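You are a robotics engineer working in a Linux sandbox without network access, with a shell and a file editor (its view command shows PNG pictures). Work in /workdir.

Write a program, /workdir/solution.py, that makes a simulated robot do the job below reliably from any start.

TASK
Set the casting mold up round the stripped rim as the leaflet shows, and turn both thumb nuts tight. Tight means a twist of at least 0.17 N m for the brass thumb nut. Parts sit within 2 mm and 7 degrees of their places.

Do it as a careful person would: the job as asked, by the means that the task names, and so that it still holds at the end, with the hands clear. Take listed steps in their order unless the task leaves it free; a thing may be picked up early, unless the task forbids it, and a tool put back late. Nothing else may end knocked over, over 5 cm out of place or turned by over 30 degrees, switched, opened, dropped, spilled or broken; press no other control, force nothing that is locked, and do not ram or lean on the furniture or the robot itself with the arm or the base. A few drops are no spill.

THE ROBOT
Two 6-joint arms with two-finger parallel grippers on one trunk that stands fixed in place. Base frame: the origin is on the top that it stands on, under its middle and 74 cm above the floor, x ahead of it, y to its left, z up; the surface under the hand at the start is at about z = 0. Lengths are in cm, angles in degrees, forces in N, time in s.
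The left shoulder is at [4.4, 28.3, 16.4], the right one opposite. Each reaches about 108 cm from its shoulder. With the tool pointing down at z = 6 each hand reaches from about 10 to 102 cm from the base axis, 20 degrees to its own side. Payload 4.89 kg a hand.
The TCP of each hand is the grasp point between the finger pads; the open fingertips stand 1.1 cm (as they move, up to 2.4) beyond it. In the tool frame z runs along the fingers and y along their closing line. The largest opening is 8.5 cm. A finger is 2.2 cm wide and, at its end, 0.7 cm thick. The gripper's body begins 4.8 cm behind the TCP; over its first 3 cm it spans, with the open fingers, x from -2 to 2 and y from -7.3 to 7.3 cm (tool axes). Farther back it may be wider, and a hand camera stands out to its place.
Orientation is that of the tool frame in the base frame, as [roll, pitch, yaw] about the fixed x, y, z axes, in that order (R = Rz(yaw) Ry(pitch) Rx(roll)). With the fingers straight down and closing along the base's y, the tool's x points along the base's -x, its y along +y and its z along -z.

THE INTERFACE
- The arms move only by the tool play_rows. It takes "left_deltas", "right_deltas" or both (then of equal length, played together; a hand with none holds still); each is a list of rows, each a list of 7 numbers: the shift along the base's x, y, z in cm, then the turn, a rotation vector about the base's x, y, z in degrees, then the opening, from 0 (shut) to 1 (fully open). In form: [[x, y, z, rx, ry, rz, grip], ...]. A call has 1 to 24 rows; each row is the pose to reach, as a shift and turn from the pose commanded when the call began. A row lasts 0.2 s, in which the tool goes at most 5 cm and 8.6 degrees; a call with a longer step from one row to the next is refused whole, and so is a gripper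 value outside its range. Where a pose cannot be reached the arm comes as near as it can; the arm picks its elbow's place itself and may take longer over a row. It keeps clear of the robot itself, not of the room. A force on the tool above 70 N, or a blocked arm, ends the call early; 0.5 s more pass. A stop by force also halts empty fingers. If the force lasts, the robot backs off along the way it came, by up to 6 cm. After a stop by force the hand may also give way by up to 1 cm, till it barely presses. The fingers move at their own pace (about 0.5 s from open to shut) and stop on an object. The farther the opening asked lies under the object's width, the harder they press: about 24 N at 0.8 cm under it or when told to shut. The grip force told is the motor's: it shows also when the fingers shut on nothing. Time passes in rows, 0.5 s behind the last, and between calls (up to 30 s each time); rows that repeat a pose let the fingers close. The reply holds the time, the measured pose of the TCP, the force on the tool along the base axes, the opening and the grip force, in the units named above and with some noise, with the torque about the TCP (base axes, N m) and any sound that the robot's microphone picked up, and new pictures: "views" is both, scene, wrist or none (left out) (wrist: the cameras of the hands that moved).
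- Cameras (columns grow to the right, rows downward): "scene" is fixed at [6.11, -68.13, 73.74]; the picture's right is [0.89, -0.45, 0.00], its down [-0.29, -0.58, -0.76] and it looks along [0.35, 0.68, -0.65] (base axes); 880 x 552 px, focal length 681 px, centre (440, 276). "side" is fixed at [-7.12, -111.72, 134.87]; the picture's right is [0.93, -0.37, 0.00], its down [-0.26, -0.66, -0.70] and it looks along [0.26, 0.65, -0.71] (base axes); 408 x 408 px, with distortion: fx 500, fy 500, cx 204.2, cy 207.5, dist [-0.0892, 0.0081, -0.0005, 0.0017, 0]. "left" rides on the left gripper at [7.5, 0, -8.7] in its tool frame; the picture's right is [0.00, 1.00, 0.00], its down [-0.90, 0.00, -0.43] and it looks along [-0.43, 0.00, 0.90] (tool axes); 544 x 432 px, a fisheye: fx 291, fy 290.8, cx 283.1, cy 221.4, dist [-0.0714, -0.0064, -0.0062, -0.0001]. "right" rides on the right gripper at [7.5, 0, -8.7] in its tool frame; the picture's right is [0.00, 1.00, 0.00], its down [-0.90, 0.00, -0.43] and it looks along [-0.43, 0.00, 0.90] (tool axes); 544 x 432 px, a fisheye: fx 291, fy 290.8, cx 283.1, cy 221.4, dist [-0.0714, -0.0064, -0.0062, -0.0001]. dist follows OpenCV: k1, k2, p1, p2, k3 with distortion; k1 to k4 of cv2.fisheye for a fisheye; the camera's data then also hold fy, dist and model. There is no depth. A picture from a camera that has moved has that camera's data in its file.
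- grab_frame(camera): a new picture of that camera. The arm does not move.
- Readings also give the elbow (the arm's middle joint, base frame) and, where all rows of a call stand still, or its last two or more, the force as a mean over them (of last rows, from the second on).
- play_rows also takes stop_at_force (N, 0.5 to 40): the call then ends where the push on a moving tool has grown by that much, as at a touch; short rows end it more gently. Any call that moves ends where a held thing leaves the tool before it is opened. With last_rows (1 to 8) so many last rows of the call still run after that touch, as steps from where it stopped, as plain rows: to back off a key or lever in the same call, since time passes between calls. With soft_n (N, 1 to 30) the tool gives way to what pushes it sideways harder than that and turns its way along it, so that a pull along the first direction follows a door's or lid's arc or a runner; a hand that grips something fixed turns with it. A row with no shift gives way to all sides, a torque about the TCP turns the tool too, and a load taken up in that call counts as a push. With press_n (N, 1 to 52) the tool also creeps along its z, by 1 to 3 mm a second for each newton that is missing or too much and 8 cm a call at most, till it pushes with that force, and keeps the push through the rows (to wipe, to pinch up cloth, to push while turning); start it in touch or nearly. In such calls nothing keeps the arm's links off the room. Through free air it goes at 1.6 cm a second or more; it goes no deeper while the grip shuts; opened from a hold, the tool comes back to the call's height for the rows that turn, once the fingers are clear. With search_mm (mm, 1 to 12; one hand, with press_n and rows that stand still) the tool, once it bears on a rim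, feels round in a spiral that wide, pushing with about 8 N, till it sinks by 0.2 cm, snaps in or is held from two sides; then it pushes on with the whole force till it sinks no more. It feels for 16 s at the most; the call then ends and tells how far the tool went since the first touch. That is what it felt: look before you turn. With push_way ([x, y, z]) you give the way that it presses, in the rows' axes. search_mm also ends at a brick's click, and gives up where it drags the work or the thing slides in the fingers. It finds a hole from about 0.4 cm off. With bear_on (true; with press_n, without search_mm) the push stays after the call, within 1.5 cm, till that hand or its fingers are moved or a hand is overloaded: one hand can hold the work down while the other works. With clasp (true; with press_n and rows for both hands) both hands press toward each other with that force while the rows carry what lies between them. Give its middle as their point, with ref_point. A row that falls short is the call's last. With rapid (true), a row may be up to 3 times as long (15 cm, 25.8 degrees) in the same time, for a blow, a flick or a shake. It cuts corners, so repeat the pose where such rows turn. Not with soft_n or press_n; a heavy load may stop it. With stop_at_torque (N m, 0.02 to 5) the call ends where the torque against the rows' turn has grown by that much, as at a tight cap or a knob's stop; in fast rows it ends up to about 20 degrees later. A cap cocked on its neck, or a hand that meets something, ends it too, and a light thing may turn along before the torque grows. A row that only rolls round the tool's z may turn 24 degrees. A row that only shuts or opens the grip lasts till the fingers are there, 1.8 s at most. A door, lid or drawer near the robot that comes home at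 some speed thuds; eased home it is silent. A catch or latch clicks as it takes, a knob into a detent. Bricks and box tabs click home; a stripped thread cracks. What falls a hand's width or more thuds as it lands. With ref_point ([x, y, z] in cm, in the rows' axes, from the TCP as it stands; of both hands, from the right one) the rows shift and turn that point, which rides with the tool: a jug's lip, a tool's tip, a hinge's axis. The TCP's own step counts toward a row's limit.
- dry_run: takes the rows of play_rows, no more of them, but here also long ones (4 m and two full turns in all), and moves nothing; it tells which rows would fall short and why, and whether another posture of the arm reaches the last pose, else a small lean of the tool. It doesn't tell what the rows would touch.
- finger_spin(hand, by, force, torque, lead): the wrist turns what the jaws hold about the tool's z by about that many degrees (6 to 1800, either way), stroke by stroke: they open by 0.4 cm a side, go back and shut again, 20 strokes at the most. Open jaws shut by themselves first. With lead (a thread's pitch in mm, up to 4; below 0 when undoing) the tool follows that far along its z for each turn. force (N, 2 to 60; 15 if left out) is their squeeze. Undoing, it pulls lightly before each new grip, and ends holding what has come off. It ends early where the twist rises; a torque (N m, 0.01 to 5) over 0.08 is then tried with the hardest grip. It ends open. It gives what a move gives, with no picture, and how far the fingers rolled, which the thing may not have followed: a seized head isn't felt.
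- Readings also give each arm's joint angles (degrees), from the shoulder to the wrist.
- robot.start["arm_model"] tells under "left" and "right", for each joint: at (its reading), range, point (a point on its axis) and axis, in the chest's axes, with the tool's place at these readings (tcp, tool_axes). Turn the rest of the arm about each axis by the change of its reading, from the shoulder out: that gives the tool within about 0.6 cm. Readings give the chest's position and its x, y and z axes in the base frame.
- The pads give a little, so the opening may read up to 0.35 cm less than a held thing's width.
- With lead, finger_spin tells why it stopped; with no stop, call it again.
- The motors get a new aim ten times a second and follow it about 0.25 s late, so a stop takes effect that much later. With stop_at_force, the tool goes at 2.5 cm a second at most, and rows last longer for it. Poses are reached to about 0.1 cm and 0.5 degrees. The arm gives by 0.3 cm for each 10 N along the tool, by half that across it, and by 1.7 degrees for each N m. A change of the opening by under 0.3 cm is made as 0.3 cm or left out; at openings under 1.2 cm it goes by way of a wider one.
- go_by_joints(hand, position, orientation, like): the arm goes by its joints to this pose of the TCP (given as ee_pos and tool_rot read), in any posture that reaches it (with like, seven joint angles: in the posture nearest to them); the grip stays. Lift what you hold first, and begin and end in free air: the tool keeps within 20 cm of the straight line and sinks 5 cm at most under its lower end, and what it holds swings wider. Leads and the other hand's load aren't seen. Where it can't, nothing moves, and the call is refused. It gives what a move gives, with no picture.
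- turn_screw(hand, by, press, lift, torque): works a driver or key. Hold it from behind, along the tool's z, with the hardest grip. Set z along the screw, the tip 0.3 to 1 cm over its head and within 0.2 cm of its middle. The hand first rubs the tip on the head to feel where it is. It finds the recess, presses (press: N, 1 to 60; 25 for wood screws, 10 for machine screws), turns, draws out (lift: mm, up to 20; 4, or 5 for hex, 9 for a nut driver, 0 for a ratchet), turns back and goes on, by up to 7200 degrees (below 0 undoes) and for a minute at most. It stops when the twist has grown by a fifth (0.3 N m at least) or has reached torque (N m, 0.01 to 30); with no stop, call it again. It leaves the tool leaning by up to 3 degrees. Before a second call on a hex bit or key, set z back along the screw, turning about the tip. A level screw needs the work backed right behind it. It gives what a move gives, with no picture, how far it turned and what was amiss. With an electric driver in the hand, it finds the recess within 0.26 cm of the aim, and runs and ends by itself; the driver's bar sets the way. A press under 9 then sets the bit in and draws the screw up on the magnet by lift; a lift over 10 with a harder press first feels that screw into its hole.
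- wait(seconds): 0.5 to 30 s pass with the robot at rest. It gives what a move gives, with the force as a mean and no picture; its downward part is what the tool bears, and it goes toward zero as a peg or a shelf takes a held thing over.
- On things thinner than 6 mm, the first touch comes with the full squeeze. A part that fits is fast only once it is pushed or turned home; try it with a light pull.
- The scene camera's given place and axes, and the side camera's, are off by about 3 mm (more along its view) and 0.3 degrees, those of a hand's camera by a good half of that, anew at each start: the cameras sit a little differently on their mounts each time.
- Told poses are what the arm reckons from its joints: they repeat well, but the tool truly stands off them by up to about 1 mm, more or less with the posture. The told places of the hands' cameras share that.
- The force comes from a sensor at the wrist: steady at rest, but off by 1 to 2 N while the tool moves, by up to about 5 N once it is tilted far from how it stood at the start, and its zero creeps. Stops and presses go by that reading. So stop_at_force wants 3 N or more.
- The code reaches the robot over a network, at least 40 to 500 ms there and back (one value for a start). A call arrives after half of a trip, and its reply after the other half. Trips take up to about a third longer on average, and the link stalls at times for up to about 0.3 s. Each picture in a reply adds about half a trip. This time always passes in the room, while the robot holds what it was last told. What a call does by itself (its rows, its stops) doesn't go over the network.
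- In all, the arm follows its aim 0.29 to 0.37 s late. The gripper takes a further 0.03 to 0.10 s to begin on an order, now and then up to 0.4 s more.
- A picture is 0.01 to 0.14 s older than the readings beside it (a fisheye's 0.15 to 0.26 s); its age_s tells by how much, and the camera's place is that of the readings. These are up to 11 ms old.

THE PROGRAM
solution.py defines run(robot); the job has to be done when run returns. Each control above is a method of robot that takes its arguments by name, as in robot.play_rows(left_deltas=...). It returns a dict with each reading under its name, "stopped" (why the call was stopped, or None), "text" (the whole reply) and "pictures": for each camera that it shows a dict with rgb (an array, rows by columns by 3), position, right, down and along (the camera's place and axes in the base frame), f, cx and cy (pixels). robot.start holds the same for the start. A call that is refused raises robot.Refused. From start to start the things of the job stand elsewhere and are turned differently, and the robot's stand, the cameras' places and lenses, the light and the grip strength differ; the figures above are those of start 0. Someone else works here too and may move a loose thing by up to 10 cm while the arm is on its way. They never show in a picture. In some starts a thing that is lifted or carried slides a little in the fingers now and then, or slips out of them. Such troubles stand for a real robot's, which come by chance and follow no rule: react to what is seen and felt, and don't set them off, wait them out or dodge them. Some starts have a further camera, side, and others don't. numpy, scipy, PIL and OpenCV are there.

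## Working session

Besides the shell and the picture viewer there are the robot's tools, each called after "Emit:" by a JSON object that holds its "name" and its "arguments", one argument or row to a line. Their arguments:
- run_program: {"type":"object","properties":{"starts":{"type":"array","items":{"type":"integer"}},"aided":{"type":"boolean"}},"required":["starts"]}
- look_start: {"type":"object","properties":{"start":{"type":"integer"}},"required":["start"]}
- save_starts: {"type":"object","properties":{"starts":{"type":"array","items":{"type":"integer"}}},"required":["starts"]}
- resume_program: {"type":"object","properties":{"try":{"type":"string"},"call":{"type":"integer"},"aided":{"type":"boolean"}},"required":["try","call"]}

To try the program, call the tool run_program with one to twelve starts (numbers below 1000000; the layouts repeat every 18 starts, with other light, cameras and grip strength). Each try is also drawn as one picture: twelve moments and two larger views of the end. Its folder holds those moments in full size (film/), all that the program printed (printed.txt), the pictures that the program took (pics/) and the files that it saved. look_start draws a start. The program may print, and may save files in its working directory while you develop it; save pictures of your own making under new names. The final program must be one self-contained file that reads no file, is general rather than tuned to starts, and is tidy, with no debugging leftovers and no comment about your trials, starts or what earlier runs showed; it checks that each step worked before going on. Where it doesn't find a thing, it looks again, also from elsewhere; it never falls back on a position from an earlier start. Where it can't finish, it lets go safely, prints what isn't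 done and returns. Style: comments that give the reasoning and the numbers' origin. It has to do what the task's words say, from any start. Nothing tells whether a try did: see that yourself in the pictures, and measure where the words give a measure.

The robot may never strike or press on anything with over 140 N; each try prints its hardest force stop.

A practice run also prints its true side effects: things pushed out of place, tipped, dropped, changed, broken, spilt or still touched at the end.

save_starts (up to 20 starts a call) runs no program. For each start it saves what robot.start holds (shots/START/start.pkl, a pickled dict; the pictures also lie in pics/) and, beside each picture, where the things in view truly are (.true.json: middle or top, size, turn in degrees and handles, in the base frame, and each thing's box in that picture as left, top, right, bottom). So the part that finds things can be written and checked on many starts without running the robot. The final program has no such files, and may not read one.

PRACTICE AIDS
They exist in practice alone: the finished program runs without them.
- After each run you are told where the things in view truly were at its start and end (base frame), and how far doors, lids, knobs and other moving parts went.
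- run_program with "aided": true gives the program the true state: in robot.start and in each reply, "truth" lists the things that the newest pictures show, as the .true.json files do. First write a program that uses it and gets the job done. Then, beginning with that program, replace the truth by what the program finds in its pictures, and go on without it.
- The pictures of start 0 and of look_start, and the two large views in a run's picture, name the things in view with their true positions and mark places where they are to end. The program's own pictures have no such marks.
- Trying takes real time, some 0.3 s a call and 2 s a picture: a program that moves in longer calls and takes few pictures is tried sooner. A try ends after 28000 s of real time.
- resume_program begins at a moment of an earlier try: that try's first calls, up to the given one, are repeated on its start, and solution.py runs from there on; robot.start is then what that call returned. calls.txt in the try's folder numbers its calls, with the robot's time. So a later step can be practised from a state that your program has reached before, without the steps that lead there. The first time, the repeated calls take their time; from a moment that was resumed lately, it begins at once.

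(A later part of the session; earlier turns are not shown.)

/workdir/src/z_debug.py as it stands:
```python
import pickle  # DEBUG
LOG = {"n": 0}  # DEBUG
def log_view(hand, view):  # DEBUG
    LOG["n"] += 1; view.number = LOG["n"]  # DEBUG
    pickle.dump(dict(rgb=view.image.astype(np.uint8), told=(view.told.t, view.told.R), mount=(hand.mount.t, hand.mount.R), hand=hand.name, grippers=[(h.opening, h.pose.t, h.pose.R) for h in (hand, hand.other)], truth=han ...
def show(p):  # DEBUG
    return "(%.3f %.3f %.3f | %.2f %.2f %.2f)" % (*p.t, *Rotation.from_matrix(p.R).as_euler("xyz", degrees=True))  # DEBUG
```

View /tmp/m.png

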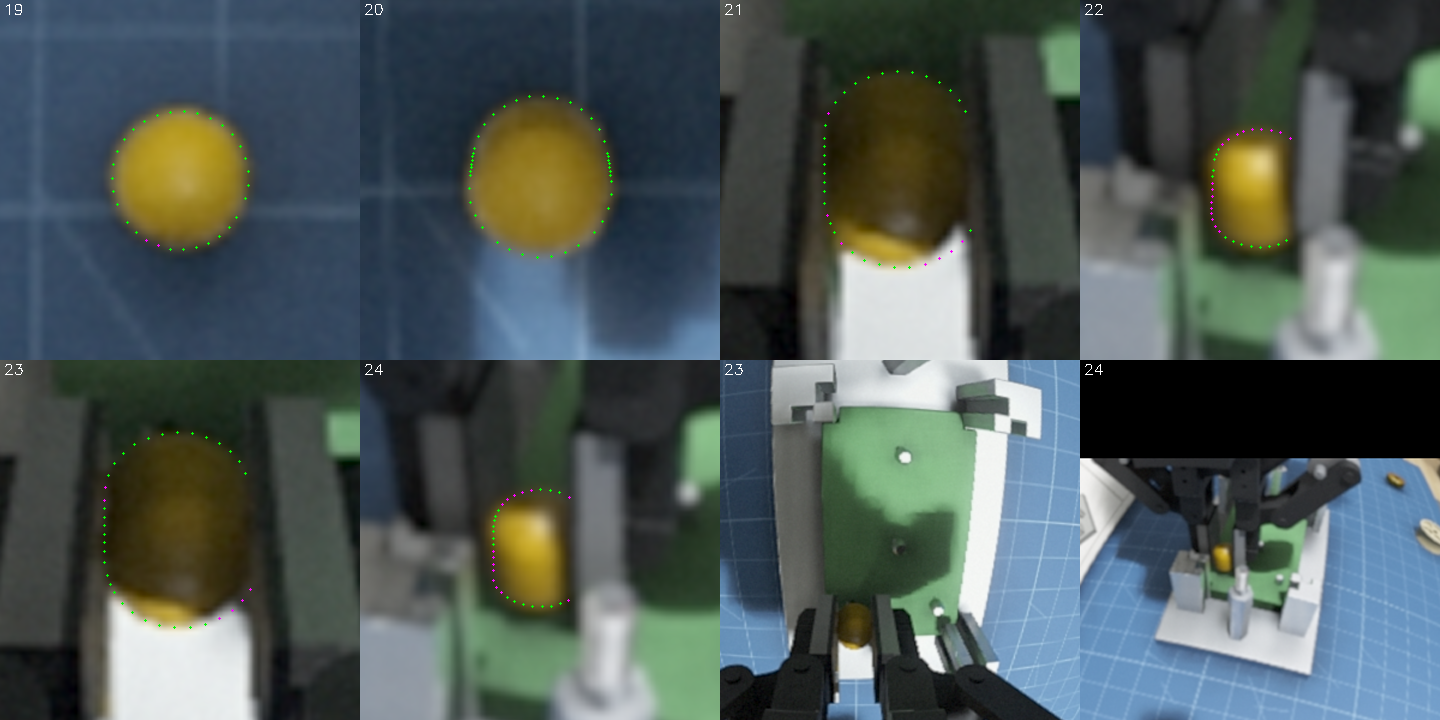

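Emit:
{"name": "run_program", "arguments": {
  "starts": [0],
  "aided": true
}}

```text
start 0: the program ran to its end; ended at 101 s after 65 calls; force stops 0; side effects: none; picture: runs/008_start0/film.png
truly, at the start (base frame, cm): green pattern plate middle [44.3, 14.5, 1.5], turned -90.0 degrees; stripped master rim middle [21.8, -15.7, 1.5], turned -12.0 degrees; red pouring cone middle [16.3, 14.7, 1.6], turned 160.0 degrees; yellow register dome middle [26.2, -14.3, 1.4], turned -117.0 degrees; yellow register dome middle [16.6, -9.9, 0.8], turned 77.0 degrees; long mold wall middle [32.0, 22.5, 3.2], turned -90.0 degrees; short mold wall middle [25.2, 22.5, 3.2], turned -90.0 degrees; long mold wall middle [35.4, 22.5, 3.2], turned -90.0 degrees; short mold wall middle [28.6, 22.5, 3.2], turned -90.0 degrees; black clamp frame middle [42.8, -27.0, 1.0], turned -90.0 degrees; brass thumb nut middle [24.8, -26.2, 1.3], turned 124.0 degrees; brass thumb nut middle [34.9, -28.2, 1.3], turned -136.0 degrees; casting mold leaflet middle [60.9, -4.0, 13.9], turned -90.0 degrees; slotted wall stand middle [30.3, 22.5, 1.3], turned -90.0 degrees; shipping label middle [25.5, -48.0, 7.5], turned -90.0 degrees; mold base middle [38.3, -4.0, 4.4], turned -90.0 degrees
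truly, at the end (base frame, cm): green pattern plate middle [44.3, 14.5, 1.5], turned -90.0 degrees; stripped master rim middle [21.8, -15.7, 1.5], turned -12.0 degrees; red pouring cone middle [16.3, 14.7, 1.6], turned 160.0 degrees; yellow register dome middle [26.2, -14.3, 1.4], turned -117.0 degrees; yellow register dome middle [16.6, -9.9, 0.8], turned 77.0 degrees; long mold wall middle [32.0, 22.5, 3.2], turned -90.0 degrees; short mold wall middle [25.2, 22.5, 3.2], turned -90.0 degrees; long mold wall middle [35.4, 22.5, 3.2], turned -90.0 degrees; short mold wall middle [28.6, 22.5, 3.2], turned -90.0 degrees; black clamp frame middle [42.8, -27.0, 1.0], turned -90.0 degrees; brass thumb nut middle [24.8, -26.2, 1.3], turned 124.0 degrees; brass thumb nut middle [34.9, -28.2, 1.3], turned -136.0 degrees; mold base middle [38.3, -4.0, 4.4], turned -90.0 degrees; blue project board middle [44.8, -4.0, 0.3], turned -90.0 degrees; casting mold leaflet middle [60.9, -4.0, 13.9], turned -90.0 degrees; slotted wall stand middle [30.3, 22.5, 1.3], turned -90.0 degrees
[0. 0. 0.] err [0. 0. 0.] [0. 0. 0.] [0. 0. 0.]
[0.03 0.   0.  ] err [-0.03  0.    0.  ] [-0.03  0.    0.  ] [0. 0. 0.]
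[0.06 0.   0.  ] err [-0.06  0.    0.  ] [-0.06  0.    0.  ] [0. 0. 0.]
[0.09 0.   0.  ] err [-0.09  0.    0.  ] [-0.09  0.    0.  ] [0. 0. 0.]
[0.19 0.   0.  ] err [-0.02  0.    0.01] [-0.03  0.    0.01] [0. 0. 0.]
[0.16 0.   0.  ] err [0.   0.   0.01] [0.   0.   0.01] [0. 0. 0.]
[0.13 0.   0.  ] err [0.03 0.   0.01] [0.03 0.   0.02] [0. 0. 0.]
[0.1 0.  0. ] err [-0.04  0.05 -0.02] [-0.04  0.05 -0.02] [0. 0. 0.]
[0. 0. 0.] err [-0.02 -0.02  0.  ] [-0.02 -0.02  0.  ] [0. 0. 0.]
[0.   0.03 0.  ] err [-0.02 -0.05  0.  ] [-0.02 -0.05  0.  ] [0. 0. 0.]
[0.   0.06 0.  ] err [-0.02 -0.08  0.  ] [-0.02 -0.08  0.  ] [0. 0. 0.]
[0.   0.09 0.  ] err [ 0.04 -0.02 -0.02] [ 0.04 -0.02 -0.01] [0. 0. 0.]
[0.   0.19 0.  ] err [-0.02  0.02  0.  ] [-0.02  0.02  0.  ] [0. 0. 0.]
[0.   0.16 0.  ] err [-0.02  0.05  0.  ] [-0.02  0.05  0.  ] [0. 0. 0.]
[0.   0.13 0.  ] err [-0.06 -0.03 -0.01] [-0.07 -0.03 -0.01] [0. 0. 0.]
[0.  0.1 0. ] err [-0.07  0.   -0.01] [-0.06  0.   -0.01] [0. 0. 0.]
[0. 0. 0.] err [-0.02 -0.04  0.  ] [-0.02 -0.03  0.  ] [0. 0. 0.]
[ 0.   0.  -0.3] err [-0.03 -0.03 -0.04] [-0.03 -0.03 -0.04] [0. 0. 0.]
[ 0.   0.  -0.6] err [-0.02 -0.04 -0.03] [-0.01 -0.04 -0.03] [0. 0. 0.]
[ 0.   0.  -0.3] err [-0.02 -0.04 -0.02] [-0.02 -0.04 -0.03] [0. 0. 0.]
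[0. 0. 0.] err [-0.02 -0.03 -0.02] [-0.02 -0.03 -0.02] [0. 0. 0.]
[ 0.   0.  -0.3] err [-0.03 -0.03 -0.03] [-0.03 -0.02 -0.02] [0. 0. 0.]
[ 0.   0.  -0.6] err [-0.02 -0.03 -0.02] [-0.02 -0.03 -0.02] [0. 0. 0.]
[ 1.   0.  -0.6] err [ 0.02 -0.05 -0.07] [ 0.01 -0.05 -0.06] [-0.   0.1  0. ]
[ 0.   0.  -0.6] err [-0.01 -0.01 -0.06] [-0.01 -0.01 -0.06] [0. 0. 0.]
[ 0.   1.  -0.6] err [-0.06  0.   -0.02] [-0.06 -0.01 -0.02] [0. 0. 0.]
[ 0.   0.  -0.6] err [-0.01 -0.06 -0.03] [-0.01 -0.05 -0.03] [0. 0. 0.]
[0.  0.  0.4] err [ 0.01 -0.03 -0.01] [ 0.01 -0.02 -0.01] [0. 0. 0.]
[ 0.   0.  -0.6] err [-0.01 -0.04 -0.01] [ 0.   -0.04 -0.01] [0. 0. 0.]
[0.  0.  0.4] err [-0.02 -0.03 -0.01] [-0.02 -0.03 -0.01] [-0.   0.1  0. ]
[ 0.   0.  -0.6] err [-0.01 -0.02  0.03] [-0.01 -0.02  0.04] [0. 0. 0.]
```

```bash
cd /workdir; ls; cat build.sh; wc -l src/* dev/*
```

```text
build.sh
dev
pics
runs
shots
solution.py
src
start0
#!/bin/bash
# usage: build.sh exp <file> | dev | final
cd /workdir
case $1 in
 exp) cat src/[a-e]_*.py src/z_debug.py $2 > solution.py;;
 dev) cat src/[0a-y]_*.py src/z_debug.py > solution.py;;
 final) cat src/[0a-y]_*.py | grep -v '# DEBUG$' > solution.py;;
esac
python3 -c "import ast;ast.parse(open('solution.py').read())" && wc -l solution.py
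  228 src/a_geometry.py
  126 src/b_parts.py
  136 src/c_vision.py
  103 src/e_hands.py
    7 src/z_debug.py
   44 dev/base.py
   20 dev/cam.py
  133 dev/exp1.py
   17 dev/exp2.py
  116 dev/fitlab.py
   34 dev/lab.py
   28 dev/m_base.py
   43 dev/m_rest.py
   34 dev/mont.py
 1069 total
```

```bash
cd /workdir; cat src/a_geometry.py src/b_parts.py
```

```text
import cv2
import numpy as np
from scipy import ndimage
from scipy.spatial import ConvexHull
from scipy.spatial.transform import Rotation

# ---------------------------------------------------------------------------
# Geometry (cm and degrees throughout)
# ---------------------------------------------------------------------------

X, Y, Z = np.eye(3)


def unit(v):
    return v / (np.linalg.norm(v, axis=-1, keepdims=True) + 1e-12)


def turn(vector):
    """The rotation matrix of a rotation vector."""
    return Rotation.from_rotvec(vector, degrees=True).as_matrix()


def turn_vector(matrix):
    return Rotation.from_matrix(matrix).as_rotvec(degrees=True)


def angle(a, b):
    return np.degrees(np.arctan2(np.linalg.norm(np.cross(a, b)), np.dot(a, b)))


def swing(a, b):
    """The smallest rotation that takes direction a to direction b."""
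    return turn(unit(np.cross(a, b)) * angle(a, b))


def heading(v):
    return np.degrees(np.arctan2(v[1], v[0]))


def wrap(a):
    return (a + 180) % 360 - 180


class Pose:
    """A rigid placement: p -> R p + t."""

    def __init__(self, t=(0, 0, 0), R=np.eye(3)):
        self.t, self.R = np.array(t, float), np.array(R, float)

    def __call__(self, points):
        return np.asarray(points) @ self.R.T + self.t

    def __matmul__(self, other):
        return Pose(self(other.t), self.R @ other.R)

    def inv(self):
        return Pose(-self.t @ self.R, self.R.T)

    def shifted(self, shift):
        return Pose(self.t + shift, self.R)

    def turned(self, R, about):
        return Pose(about + R @ (self.t - about), R @ self.R)

    @property
    def tilt(self):
        return angle(self.R[:, 2], Z)


def level(x, y, z, yaw=0.0):
    return Pose((x, y, z), turn(yaw * Z))


class Solid:
    """A convex body, kept as its planes and as points along its edges."""

    def __init__(self, corners, spacing=0.6):
        corners = np.array(corners, float)
        hull = ConvexHull(corners)
        planes = np.unique(hull.equations.round(5), axis=0)
        self.normals, self.offsets = planes[:, :3], planes[:, 3]
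        pairs = {tuple(sorted((s[i], s[i - 1]))) for s in hull.simplices for i in range(3)}
        self.points = np.vstack([corners] + [
            np.linspace(corners[a], corners[b], int(np.linalg.norm(corners[a] - corners[b]) / spacing) + 2)[1:-1]
            for a, b in sorted(pairs)])
        self.middle = corners.mean(0)
        self.radius = np.linalg.norm(corners - self.middle, axis=1).max()

    def distance(self, points):
        """How far points lie outside (at least); below zero inside."""
        return (points @ self.normals.T + self.offsets).max(1)

    def hides(self, points, eye):
        """Which points can't be seen from eye. Its own surface points stay in sight."""
        rate = (eye - points) @ self.normals.T
        rate[np.abs(rate) < 1e-9] = 1e-9
        cut = -(points @ self.normals.T + self.offsets + 0.015) / rate
        enter = np.where(rate < 0, cut, 0).max(1)
        leave = np.where(rate > 0, cut, 1).min(1)
        return np.maximum(enter, 0) < np.minimum(leave, 1)


def rectangle(x0, x1, y0, y1):
    return np.array([[x0, y0], [x1, y0], [x1, y1], [x0, y1]], float)


def polygon(x, y, radius, n, start=0.0):
    a = np.radians(start + np.arange(n) * 360 / n)
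    return np.c_[x + radius * np.cos(a), y + radius * np.sin(a)]


def at_height(outline, z):
    return np.c_[outline, np.full(len(outline), float(z))]


def prism(outline, z0, z1, spacing=0.6):
    return Solid(np.vstack([at_height(outline, z0), at_height(outline, z1)]), spacing)


class Shape:
    """What a thing looks like (edges) and the room it takes (solids), in its own axes.

    The origin is the middle of its underside and z is up when it is in place.
    """

    def __init__(self, size):
        self.size = np.array(size, float)
        self.middle = Z * size[2] / 2
        self.solids, self.lathes = [], []
        self.points, self.tangents = np.zeros((0, 3)), np.zeros((0, 3))

    def add(self, points, tangents):
        self.points = np.vstack([self.points, points])
        self.tangents = np.vstack([self.tangents, np.broadcast_to(tangents, points.shape)])

    def line(self, a, b, spacing=0.25, trim=0.12):
        self.add(*along_line(np.array(a, float), np.array(b, float), spacing, trim))

    def loop(self, outline, z, **options):
        corners = at_height(outline, z)
        for a, b in zip(corners, np.roll(corners, 1, 0)):
            self.line(a, b, **options)

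    def uprights(self, outline, z0, z1, **options):
        for x, y in outline:
            self.line((x, y, z0), (x, y, z1), **options)

    def ring(self, x, y, z, radius):
        out = at_height(polygon(0, 0, 1, max(10, int(radius * 40))), 0)
        self.add(out * radius + (x, y, z), np.cross(Z, out))

    def lathe(self, x, y, *pieces):
        """A round body from convex pieces of its profile, each [(radius, z), ...] upward."""
        for piece in pieces:
            self.solids.append(Solid(np.vstack([at_height(polygon(x, y, r, 12), z) for r, z in piece]), 1.0))
        profile = [p for piece in pieces for p in piece]
        profile = [p for i, p in enumerate(profile) if i == 0 or p != profile[i - 1]]
        self.lathes.append((np.array([x, y, 0.0]), np.array([(0, profile[0][1]), *profile, (0, profile[-1][1])])))

    def edges(self, eye):
        """Points and directions of the edges that may show from eye."""
        found = [(self.points, self.tangents)]
        for centre, profile in self.lathes:
            found += [(p + centre, t) for p, t in lathe_edges(profile, eye - centre)]
        return np.vstack([p for p, _ in found]), np.vstack([t for _, t in found])


def along_line(a, b, spacing, trim):
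    length = np.linalg.norm(b - a)
    end = min(trim / length, 0.5)
    points = a + np.linspace(end, 1 - end, int(max(length - 2 * trim, 0) / spacing + 1.5))[:, None] * (b - a)
    return points, np.tile((b - a) / length, (len(points), 1))


def lathe_edges(profile, eye):
    """The outline of a round body as seen from eye, and its sharp rings."""
    normals = unit(np.diff(profile, axis=0)[:, ::-1] * (1, -1))
    away, bearing = np.hypot(*eye[:2]) + 1e-9, np.arctan2(eye[1], eye[0])
    for (r, z), below, above in zip(profile[1:-1], normals, normals[1:]):
        out = at_height(polygon(0, 0, 1, max(10, int(r * 45))), 0)
        sight = np.c_[out @ eye - r, np.full(len(out), eye[2] - z)]
        front_below, front_above = sight @ below > 0, sight @ above > 0
        sharp = below @ above < 0.5
        keep = (front_below | front_above) if sharp else (front_below != front_above)
        yield (out * r + z * Z)[keep], np.cross(Z, out)[keep]
    for (r0, z0), (r1, z1), (nr, nz) in zip(profile, profile[1:], normals):
        cosine = (r0 - nz * (eye[2] - z0) / nr) / away if abs(nr) > 1e-6 else 2
        if abs(cosine) < 1:
            for a in (bearing + np.arccos(cosine), bearing - np.arccos(cosine)):
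                out = np.array([np.cos(a), np.sin(a), 0])
                yield along_line(out * r0 + z0 * Z, out * r1 + z1 * Z, 0.15, 0.1)


class Body:
    """A shape at a pose."""

    def __init__(self, shape, pose):
        self.shape, self.pose = shape, pose

    @property
    def middle(self):
        return self.pose(self.shape.middle)

    def points(self):
        return self.pose(np.vstack([s.points for s in self.shape.solids]))

    def hides(self, points, eye):
        back = self.pose.inv()
        points, eye = back(points), back(eye)
        sight = unit(points - eye)
        hidden = np.zeros(len(points), bool)
        for solid in self.shape.solids:
            to = solid.middle - eye
            near = ~hidden & (to @ to - (sight @ to) ** 2 < solid.radius ** 2)
            if near.any():
                hidden[near] = solid.hides(points[near], eye)
        return hidden

    def distance(self, points, limit):
        """The least distance of points from it, or limit if that is smaller."""
        points = self.pose.inv()(points)
        for solid in self.shape.solids:
            near = np.linalg.norm(points - solid.middle, axis=1) < solid.radius + max(limit, 0)
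            if near.any():
                limit = min(limit, solid.distance(points[near]).min())
        return limit


# ---------------------------------------------------------------------------
# The kit and the gripper. Sizes were measured on the parts, in close pictures
# and by touch. The mold's x runs from the domes' end to the cone's end.
# ---------------------------------------------------------------------------

SLAB_TOP, POST_TOP, WALL_TOP, STUD_TOP = 1.2, 5.2, 5.6, 7.8
PLATE_THICK, PIN_HIGH, FRAME_THICK = 1.1, 0.7, 0.8
STUD_X = 7.0
DOME_PINS, RIM_PIN, CONE_PIN = ((-3.2, 1.8), (-3.2, -1.8)), (-0.4, 0.0), (3.1, 0.0)
STAND_SLOTS, STAND_FLOOR = (-5.1, -1.7, 1.7, 5.1), 0.4
BOARD_THICK = 0.6


def base_shape():
    shape = Shape((17.2, 10.0, STUD_TOP))
    shape.loop(rectangle(-8.57, 8.57, -4.97, 4.97), SLAB_TOP, spacing=0.35)
    shape.solids.append(prism(rectangle(-8.57, 8.57, -4.97, 4.97), 0, SLAB_TOP, 1.0))
    post = np.array([[4.4, 2.4], [5.0, 2.4], [5.0, 2.9], [5.6, 2.9], [5.6, 2.4], [6.2, 2.4],
                     [6.2, 4.2], [4.4, 4.2], [4.4, 3.6], [4.9, 3.6], [4.9, 3.0], [4.4, 3.0]])
    for sx in (1, -1):
        for sy in (1, -1):
            shape.loop(post * (sx, sy), POST_TOP, spacing=0.28, trim=0.15)
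            shape.uprights(post[[0, 1, 4, 5, 6, 7, 8, 11]] * (sx, sy), SLAB_TOP, POST_TOP, spacing=0.6, trim=0.3)
            for block in ((4.4, 5.0, 2.4, 3.0), (5.6, 6.2, 2.4, 4.2), (4.4, 6.2, 3.6, 4.2), (4.9, 6.2, 2.9, 4.2)):
                shape.solids.append(prism(rectangle(*block) * (sx, sy), SLAB_TOP, POST_TOP, 1.0))
        spacer = polygon(sx * STUD_X, 0, 0.65, 6, 30)
        shape.loop(spacer, WALL_TOP)
        shape.solids.append(prism(spacer, SLAB_TOP, WALL_TOP, 1.0))
        shape.lathe(sx * STUD_X, 0, [(0.29, WALL_TOP), (0.29, STUD_TOP)])
    return shape


def plate_shape():
    shape = Shape((9.9, 5.9, PLATE_THICK))
    corner = np.array([[4.95, 2.35], [4.35, 2.35], [4.35, 2.95]])
    outline = np.vstack([corner, corner[::-1] * (-1, 1), -corner, corner[::-1] * (1, -1)])
    shape.loop(outline, PLATE_THICK)
    shape.loop(outline, 0, spacing=0.4)
    shape.solids += [prism(rectangle(-4.95, 4.95, -2.35, 2.35), 0, PLATE_THICK),
                     prism(rectangle(-4.35, 4.35, -2.95, 2.95), 0, PLATE_THICK)]
    for x, y in (*DOME_PINS, RIM_PIN, CONE_PIN):
        shape.ring(x, y, PLATE_THICK + PIN_HIGH, 0.2)
        shape.solids.append(prism(polygon(x, y, 0.22, 6), PLATE_THICK, PLATE_THICK + PIN_HIGH))
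    return shape


def wall_shape(length):
    shape = Shape((length, 0.5, 4.4))
    outline = rectangle(-length / 2, length / 2, -0.25, 0.25)
    shape.loop(outline, 4.4, spacing=0.15)
    shape.loop(outline, 0, spacing=0.15)
    shape.uprights(outline, 0, 4.4, spacing=0.2)
    shape.solids.append(prism(outline, 0, 4.4))
    return shape


def frame_shape():
    shape = Shape((16.0, 8.2, FRAME_THICK))
    for z, spacing in ((FRAME_THICK, 0.25), (0, 0.4)):
        shape.loop(rectangle(-8, 8, -4.1, 4.1), z, spacing=spacing, trim=0.6)
        shape.loop(rectangle(-4.8, 4.8, -2.8, 2.8), z, spacing=spacing)
    for s in (1, -1):
        shape.ring(s * STUD_X, 0, FRAME_THICK, 0.38)
        shape.solids += [prism(rectangle(4.8, 8, -4.1, 4.1) * s, 0, FRAME_THICK),
                         prism(rectangle(-8, 8, 2.8, 4.1) * s, 0, FRAME_THICK)]
    return shape


def round_shape(*pieces, bore=None):
    radius, height = max(r for piece in pieces for r, _ in piece), pieces[-1][-1][1]
    shape = Shape((2 * radius, 2 * radius, height))
    shape.lathe(0, 0, *pieces)
    if bore:
        shape.ring(0, 0, height, bore)
    return shape


def stand_shape():
    """The walls' stand: its slots run along x, like the walls in it."""
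    shape = Shape((11.6, 12.8, 1.4))
    shape.loop(rectangle(-5.8, 5.8, -6.4, 6.4), 1.4, spacing=0.4)
    shape.solids.append(prism(rectangle(-5.8, 5.8, -6.4, 6.4), 0, 1.4, 1.0))
    return shape


BASE, PLATE, FRAME, STAND = base_shape(), plate_shape(), frame_shape(), stand_shape()
SHORT_WALL, LONG_WALL = wall_shape(5.7), wall_shape(9.7)
DOME = round_shape([(0.7, 0), (0.7, 1.1), (0.66, 1.27), (0.54, 1.42), (0.35, 1.54), (0.12, 1.6)])
RIM = round_shape([(1.8, 0), (1.8, 1.8)], bore=0.3)
CONE = round_shape([(0.72, 0), (0.72, 1.0)], [(0.72, 1.0), (1.2, 2.4), (1.2, 3.2)])
NUT = round_shape([(0.7, 0), (0.7, 0.4)], [(1.22, 0.4), (1.22, 1.4)], bore=0.31)

FULL_OPEN = 8.53


def fingertip(opening):
    """How far the fingertips stand beyond the TCP; they swing on a linkage."""
    return np.interp(opening, (0, 1.4, 2.5, 3.6, 5.0, 6.0, 7.0, 8.1, 8.53),
                     (2.38, 2.39, 2.36, 2.28, 2.08, 1.88, 1.60, 1.22, 1.07))


GRIPPERS = {}


def gripper_shape(opening):
    """The hand in the tool's axes: pads, links, body, camera, the box opposite it, wrist."""
    opening = round(opening, 1)
    if opening not in GRIPPERS:
        shape = GRIPPERS[opening] = Shape((0, 0, 0))
        inner, tip = opening / 2, fingertip(opening)
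        root = tip - 3.75
        for s in (1, -1):
            links = [(1.3, inner, root), (1.3, inner + 1.4, root), (1.3, inner + 3.1, root - 0.8),
                     (1.3, 6.3 + 0.03 * opening, -6.2 - 0.3 * opening), (1.9, 3.7, -9.0), (1.9, 0.6, -9.0),
                     (1.9, 0.4 + 0.45 * inner, root - 2.6)]
            shape.solids += [
                prism(rectangle(-1.1, 1.1, s * inner, s * (inner + 0.75)), root, tip, 0.4),
                prism(rectangle(-0.85, 0.85, s * (inner + 0.7), s * (inner + 1.35)), root, tip - 0.55),
                Solid([(side * x, s * y, z) for x, y, z in links for side in (1, -1)], 1.5)]
        shape.solids += [prism(rectangle(-2, 2, -3.9, 3.9), -8.0, -4.8, 2.0),
                         prism(polygon(0, 0, 4.2, 8), -28.0, -7.8, 3.0),
                         prism(rectangle(-5.6, 0, -2.2, 2.2), -12.0, -8.0, 2.0)]
        shape.camera = prism(rectangle(3, 9.3, -2.2, 2.2), -11.8, -8.0, 2.0)
    return GRIPPERS[opening]
```

```bash
cd /workdir; cat src/c_vision.py src/e_hands.py src/z_debug.py
```

```text
# ---------------------------------------------------------------------------
# Measuring: a shape's edges are laid over the pictures and moved till they fit
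# ---------------------------------------------------------------------------

class View:
    """One picture of a hand's fisheye camera."""

    def __init__(self, picture, mount, grippers):
        self.image = np.asarray(picture["rgb"], np.float32)
        axes = np.array([picture["right"], picture["down"], picture["along"]]).T
        self.told = Pose(picture["position"], Rotation.from_matrix(axes).as_matrix())
        self.pose = self.told @ mount
        self.focal = np.array([picture["f"], picture.get("fy", picture["f"])])
        self.centre = np.array([picture["cx"], picture["cy"]])
        self.bend = np.r_[np.array(picture["dist"])[::-1], 1.0]
        self.grippers = grippers

    def project(self, points):
        p = (points - self.pose.t) @ self.pose.R
        off = np.hypot(p[..., 0], p[..., 1]) + 1e-9
        theta = np.minimum(np.arctan2(off, p[..., 2]), 1.3)
        return self.centre + self.focal * p[..., :2] * (theta * np.polyval(self.bend, theta ** 2) / off)[..., None]

    def within(self, pixels, border=4):
        """Inside the picture and its round field, which is 282 px in radius."""
        size = np.array(self.image.shape[1::-1])
        return (((pixels > border) & (pixels < size - 1 - border)).all(-1)
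                & (np.linalg.norm(pixels - self.centre, axis=-1) < 276 - border))

    def sees(self, points, bodies=()):
        seen = self.within(self.project(points))
        for body in (*self.grippers, *bodies):
            if seen.any():
                seen[seen] = ~body.hides(points[seen], self.pose.t)
        return seen

    def sample(self, pixels):
        pixels = pixels.astype(np.float32)
        return cv2.remap(self.image, pixels[..., 0], pixels[..., 1], cv2.INTER_LINEAR,
                         borderMode=cv2.BORDER_REPLICATE)

    def edges(self, body, others=()):
        """The body's edge points in sight: where they are, their pixels and the normals there."""
        points, tangents = body.shape.edges(body.pose.inv()(self.pose.t))
        points, tangents = body.pose(points), tangents @ body.pose.R.T
        seen = self.sees(points, (body, *others))
        points, tangents = points[seen], tangents[seen]
        pixels = self.project(points)
        along = self.project(points + 0.01 * tangents) - pixels
        # An edge that points at the camera has no length in the picture.
        keep = np.linalg.norm(along, axis=1) > 0.2 * 0.01 * self.focal[0] / np.linalg.norm(points - self.pose.t, axis=1)
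        return points[keep], pixels[keep], unit(along[keep])[:, ::-1] * (-1, 1)

    def nearest_edge(self, pixels, normals, reach):
        """Along each normal, the offset (px) and the steepness of the likeliest change in colour."""
        steps = np.arange(-reach - 1.5, reach + 1.51, 0.25)
        line = pixels[:, None] + steps[:, None] * normals[:, None]
        aside = 0.7 * normals[:, None, ::-1] * (-1, 1)
        profile = (self.sample(line - aside) + self.sample(line) + self.sample(line + aside)) / 3
        slope = 4 * np.linalg.norm(ndimage.gaussian_filter1d(profile, 2.5, axis=1, order=1), axis=2)
        mid = slope[:, 6:-6]
        peaks = (mid >= slope[:, 5:-7]) & (mid >= slope[:, 7:-5])
        merit = np.sqrt(mid) * peaks * np.exp(-0.5 * (steps[6:-6] / (0.9 * reach)) ** 2)
        best, rows = merit.argmax(1) + 6, np.arange(len(pixels))
        a, b, c = (slope[rows, best + k] for k in (-1, 0, 1))
        offset = steps[best] + 0.25 * np.clip(0.5 * (a - c) / np.minimum(a - 2 * b + c, -1e-6), -1, 1)
        return offset, b * peaks.any(1)


def crowded(pixels, normals):
    """Edges with a parallel one under 2.5 px away: blur runs the two together."""
    gap = pixels[:, None] - pixels
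    across = np.abs((gap * normals[:, None]).sum(2))
    close = ((gap ** 2).sum(2) < 20) & (np.abs(normals @ normals.T) > 0.95)
    return (close & (across > 0.8) & (across < 2.5)).any(1)


# How far each of a pose's six numbers (shift, then turn, in the thing's own
# axes) is expected to be off before the fit.
FIXED = np.full(6, 1e-4)
FLAT = np.array([1, 1, 0.15, 0.1, 0.1, 10])
ARM = np.array([0.03, 0.03, 0.03, 0.03, 0.03, 0.03])      # from one posture to the next
MOUNT = np.array([0.2, 0.2, 0.2, 0.2, 0.2, 0.2])          # a camera on its mount, as the maker gives it


def nudged(pose, step, about):
    R = turn(step[3:])
    return pose @ Pose(step[:3] + about - R @ about, R)


def fit(views, bodies, slack, others=(), view_slack=FIXED, mount_slack=FIXED, reaches=(4, 3, 2, 1.5, 1.5)):
    """Move the bodies (and, as far as their slack allows, the views) till edges and pictures agree.

    Returns each body's support, the share of its edge points in sight that lie
    within 0.8 px of an edge in the picture, and the turn and shift common to
    all views, which is the error of the camera's mount.
    """
    body_start, view_start = [b.pose for b in bodies], [v.pose for v in views]
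    spread = np.concatenate([*slack, *[view_slack] * len(views), mount_slack])
    steps = np.zeros((len(bodies) + len(views) + 1, 6))
    for reach in reaches:
        rows, misses, weights, owners = [np.zeros((0, steps.size))], [[]], [[]], [[]]
        for k, view in enumerate(views):
            for j, body in enumerate(bodies):
                points, pixels, normals = view.edges(body, [b for b in (*bodies, *others) if b is not body])
                if len(points) < 3:
                    continue
                offset, steepness = view.nearest_edge(pixels, normals, reach)
                pull = np.stack([((view.project(points + 0.01 * e) - pixels) * normals).sum(1) for e in (X, Y, Z)], 1) * 100
                row = np.zeros((len(points), len(steps), 6))
                row[:, j] = np.c_[pull @ body.pose.R, np.radians(np.cross(points - body.middle, pull)) @ body.pose.R]
                row[:, -1] = row[:, len(bodies) + k] = -np.c_[
                    pull @ view.pose.R, np.radians(np.cross(points - view.pose.t, pull)) @ view.pose.R]
                rows.append(row.reshape(len(points), -1))
                misses.append(offset)
                # Grain makes slopes of up to about 2 levels a pixel.
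                weights.append(np.clip((steepness - 2) / 6, 0, 1) * np.where(crowded(pixels, normals), 0.2, 1))
                owners.append(np.where(steepness > 2.5, j, -1 - j))
        rows, misses, weights, owners = np.vstack(rows), *map(np.concatenate, (misses, weights, owners))
        change = np.zeros(steps.size)
        for _ in range(6):
            left = misses - rows @ change
            # Neighbouring points err together, so each counts as good to 0.7 px only.
            w = weights / (1 + (left / (0.35 * reach)) ** 2) ** 2 / 0.7 ** 2
            change = np.linalg.solve(rows.T @ (rows * w[:, None]) + np.diag(spread ** -2.0),
                                     rows.T @ (w * misses) - steps.ravel() / spread ** 2)
        steps += change.reshape(steps.shape)
        for body, start, step in zip(bodies, body_start, steps):
            body.pose = nudged(start, step, body.shape.middle)
        for view, start, step in zip(views, view_start, steps[len(bodies):]):
            view.pose = nudged(start, step + steps[-1], np.zeros(3))
    good = np.abs(misses - rows @ change) < 0.8
    support = [(good & (owners == j)).sum() / (((owners == j) | (owners == -1 - j)).sum() + 5) for j in range(len(bodies))]
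    return support, nudged(Pose(), steps[-1], np.zeros(3))


# ---------------------------------------------------------------------------
# The hands
# ---------------------------------------------------------------------------

DOWN = np.diag([-1.0, 1.0, -1.0])             # fingers down, camera toward the robot
CAMERA_AT = np.array([7.5, 0.0, -8.8])


class Trouble(Exception):
    """A step didn't go as it should; it may be tried again."""


def pointing(yaw, lean=0.0):
    """Fingers down, turned by yaw; a lean above 0 swings the camera's side up."""
    return turn(yaw * Z) @ turn(lean * Y) @ DOWN


def yaw_and_lean(R):
    """Split an orientation into a turn about the vertical and the rotation vector of its lean."""
    lean = swing(-Z, R[:, 2])
    return heading(-(lean.T @ R)[:, 0]), turn_vector(lean)


class Hand:
    def __init__(self, robot, name, readings):
        self.robot, self.name, self.readings = robot, name, readings
        self.side = 1 if name == "left" else -1
        model = robot.start["arm_model"][name]
        self.pivot = np.array(model["point"][0][:2])
        self.offset = abs((np.array(model["tcp"]) - model["point"][0]) @ model["axis"][1])
        self.mount = Pose()
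        self.grip = 1.0
        self.other = None

    def read(self, name):
        return np.array(self.readings[f"{self.name}_{name}"], float)

    @property
    def pose(self):
        return Pose(self.read("ee_pos"), Rotation.from_euler("xyz", self.read("tool_rot"), degrees=True).as_matrix())

    @property
    def opening(self):
        return float(self.read("width"))

    def call(self, control, **arguments):
        reply = getattr(self.robot, control)(**arguments)
        self.readings.update(reply)
        return reply

    def roll(self, pose):
        """About how far the wrist is rolled at that pose; it ends at 175 degrees either way."""
        reach = pose(-14 * Z)[:2] - self.pivot
        arm = heading(reach) + self.side * np.degrees(np.arcsin(min(self.offset / np.linalg.norm(reach), 1)))
        return wrap(yaw_and_lean(pose.R)[0] - arm), arm

    def rows_to(self, goal, step):
        """Poses along the straight way to goal, rolling the way round that the wrist can."""
        start = self.pose
        yaws = [sum(self.roll(p)) for p in (start, goal)]
        leans = [yaw_and_lean(p.R)[1] for p in (start, goal)]
        turning = abs(yaws[1] - yaws[0]) + np.linalg.norm(leans[1] - leans[0])
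        count = int(max(np.linalg.norm(goal.t - start.t) / step, turning / 8.0)) + 1
        return [Pose(start.t + s * (goal.t - start.t),
                     turn(leans[0] + s * (leans[1] - leans[0])) @ pointing(yaws[0] + s * (yaws[1] - yaws[0])))
                for s in np.arange(count + 1) / count]

    def play(self, poses, settle=0, **options):
        """Follow poses, the first being where the hand is; 20 rows a call keep the turn under 180 degrees."""
        for first in range(0, len(poses) - 1, 20):
            origin, *part = poses[first:first + 21]
            rows = [[*map(float, p.t - origin.t), *map(float, turn_vector(p.R @ origin.R.T)), self.grip] for p in part]
            rows += rows[-1:] * (settle if first + 21 >= len(poses) else 0)
            reply = self.call("play_rows", **{f"{self.name}_deltas": rows}, **options)
            if reply["stopped"]:
                break
        return reply

    def move(self, goal, step=4.0, settle=0, **options):
        """Move through free air; anything that ends the move early is trouble."""
        reply = self.play(self.rows_to(goal, step), settle, **options)
        if reply["stopped"]:
            raise Trouble(f"the {self.name} hand {reply['stopped']}")
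        return reply

    def feel(self, shift, force=4.0, step=0.15):
        """Move slowly by shift; True if a touch ended it early."""
        return bool(self.play(self.rows_to(self.pose.shifted(shift), step), stop_at_force=force)["stopped"])

    def set_opening(self, opening):
        self.grip = float(np.clip(opening / FULL_OPEN, 0, 1))
        self.play([self.pose] * 2, settle=2)

    def gripper(self):
        return Body(gripper_shape(self.opening), self.pose)

    def look(self):
        picture = self.call("grab_frame", camera=self.name)["pictures"][self.name]
        view = View(picture, self.mount, (self.gripper(), self.other.gripper()))
        log_view(self, view)  # DEBUG
        return view


import pickle  # DEBUG
LOG = {"n": 0}  # DEBUG
def log_view(hand, view):  # DEBUG
    LOG["n"] += 1; view.number = LOG["n"]  # DEBUG
    pickle.dump(dict(rgb=view.image.astype(np.uint8), told=(view.told.t, view.told.R), mount=(hand.mount.t, hand.mount.R), hand=hand.name, grippers=[(h.opening, h.pose.t, h.pose.R) for h in (hand, hand.other)], truth=hand.readings.get("truth"), focal=view.focal, centre=view.centre, bend=view.bend), open("v%03d.pkl" % LOG["n"], "wb"))  # DEBUG
def show(p):  # DEBUG
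    return "(%.3f %.3f %.3f | %.2f %.2f %.2f)" % (*p.t, *Rotation.from_matrix(p.R).as_euler("xyz", degrees=True))  # DEBUG
```

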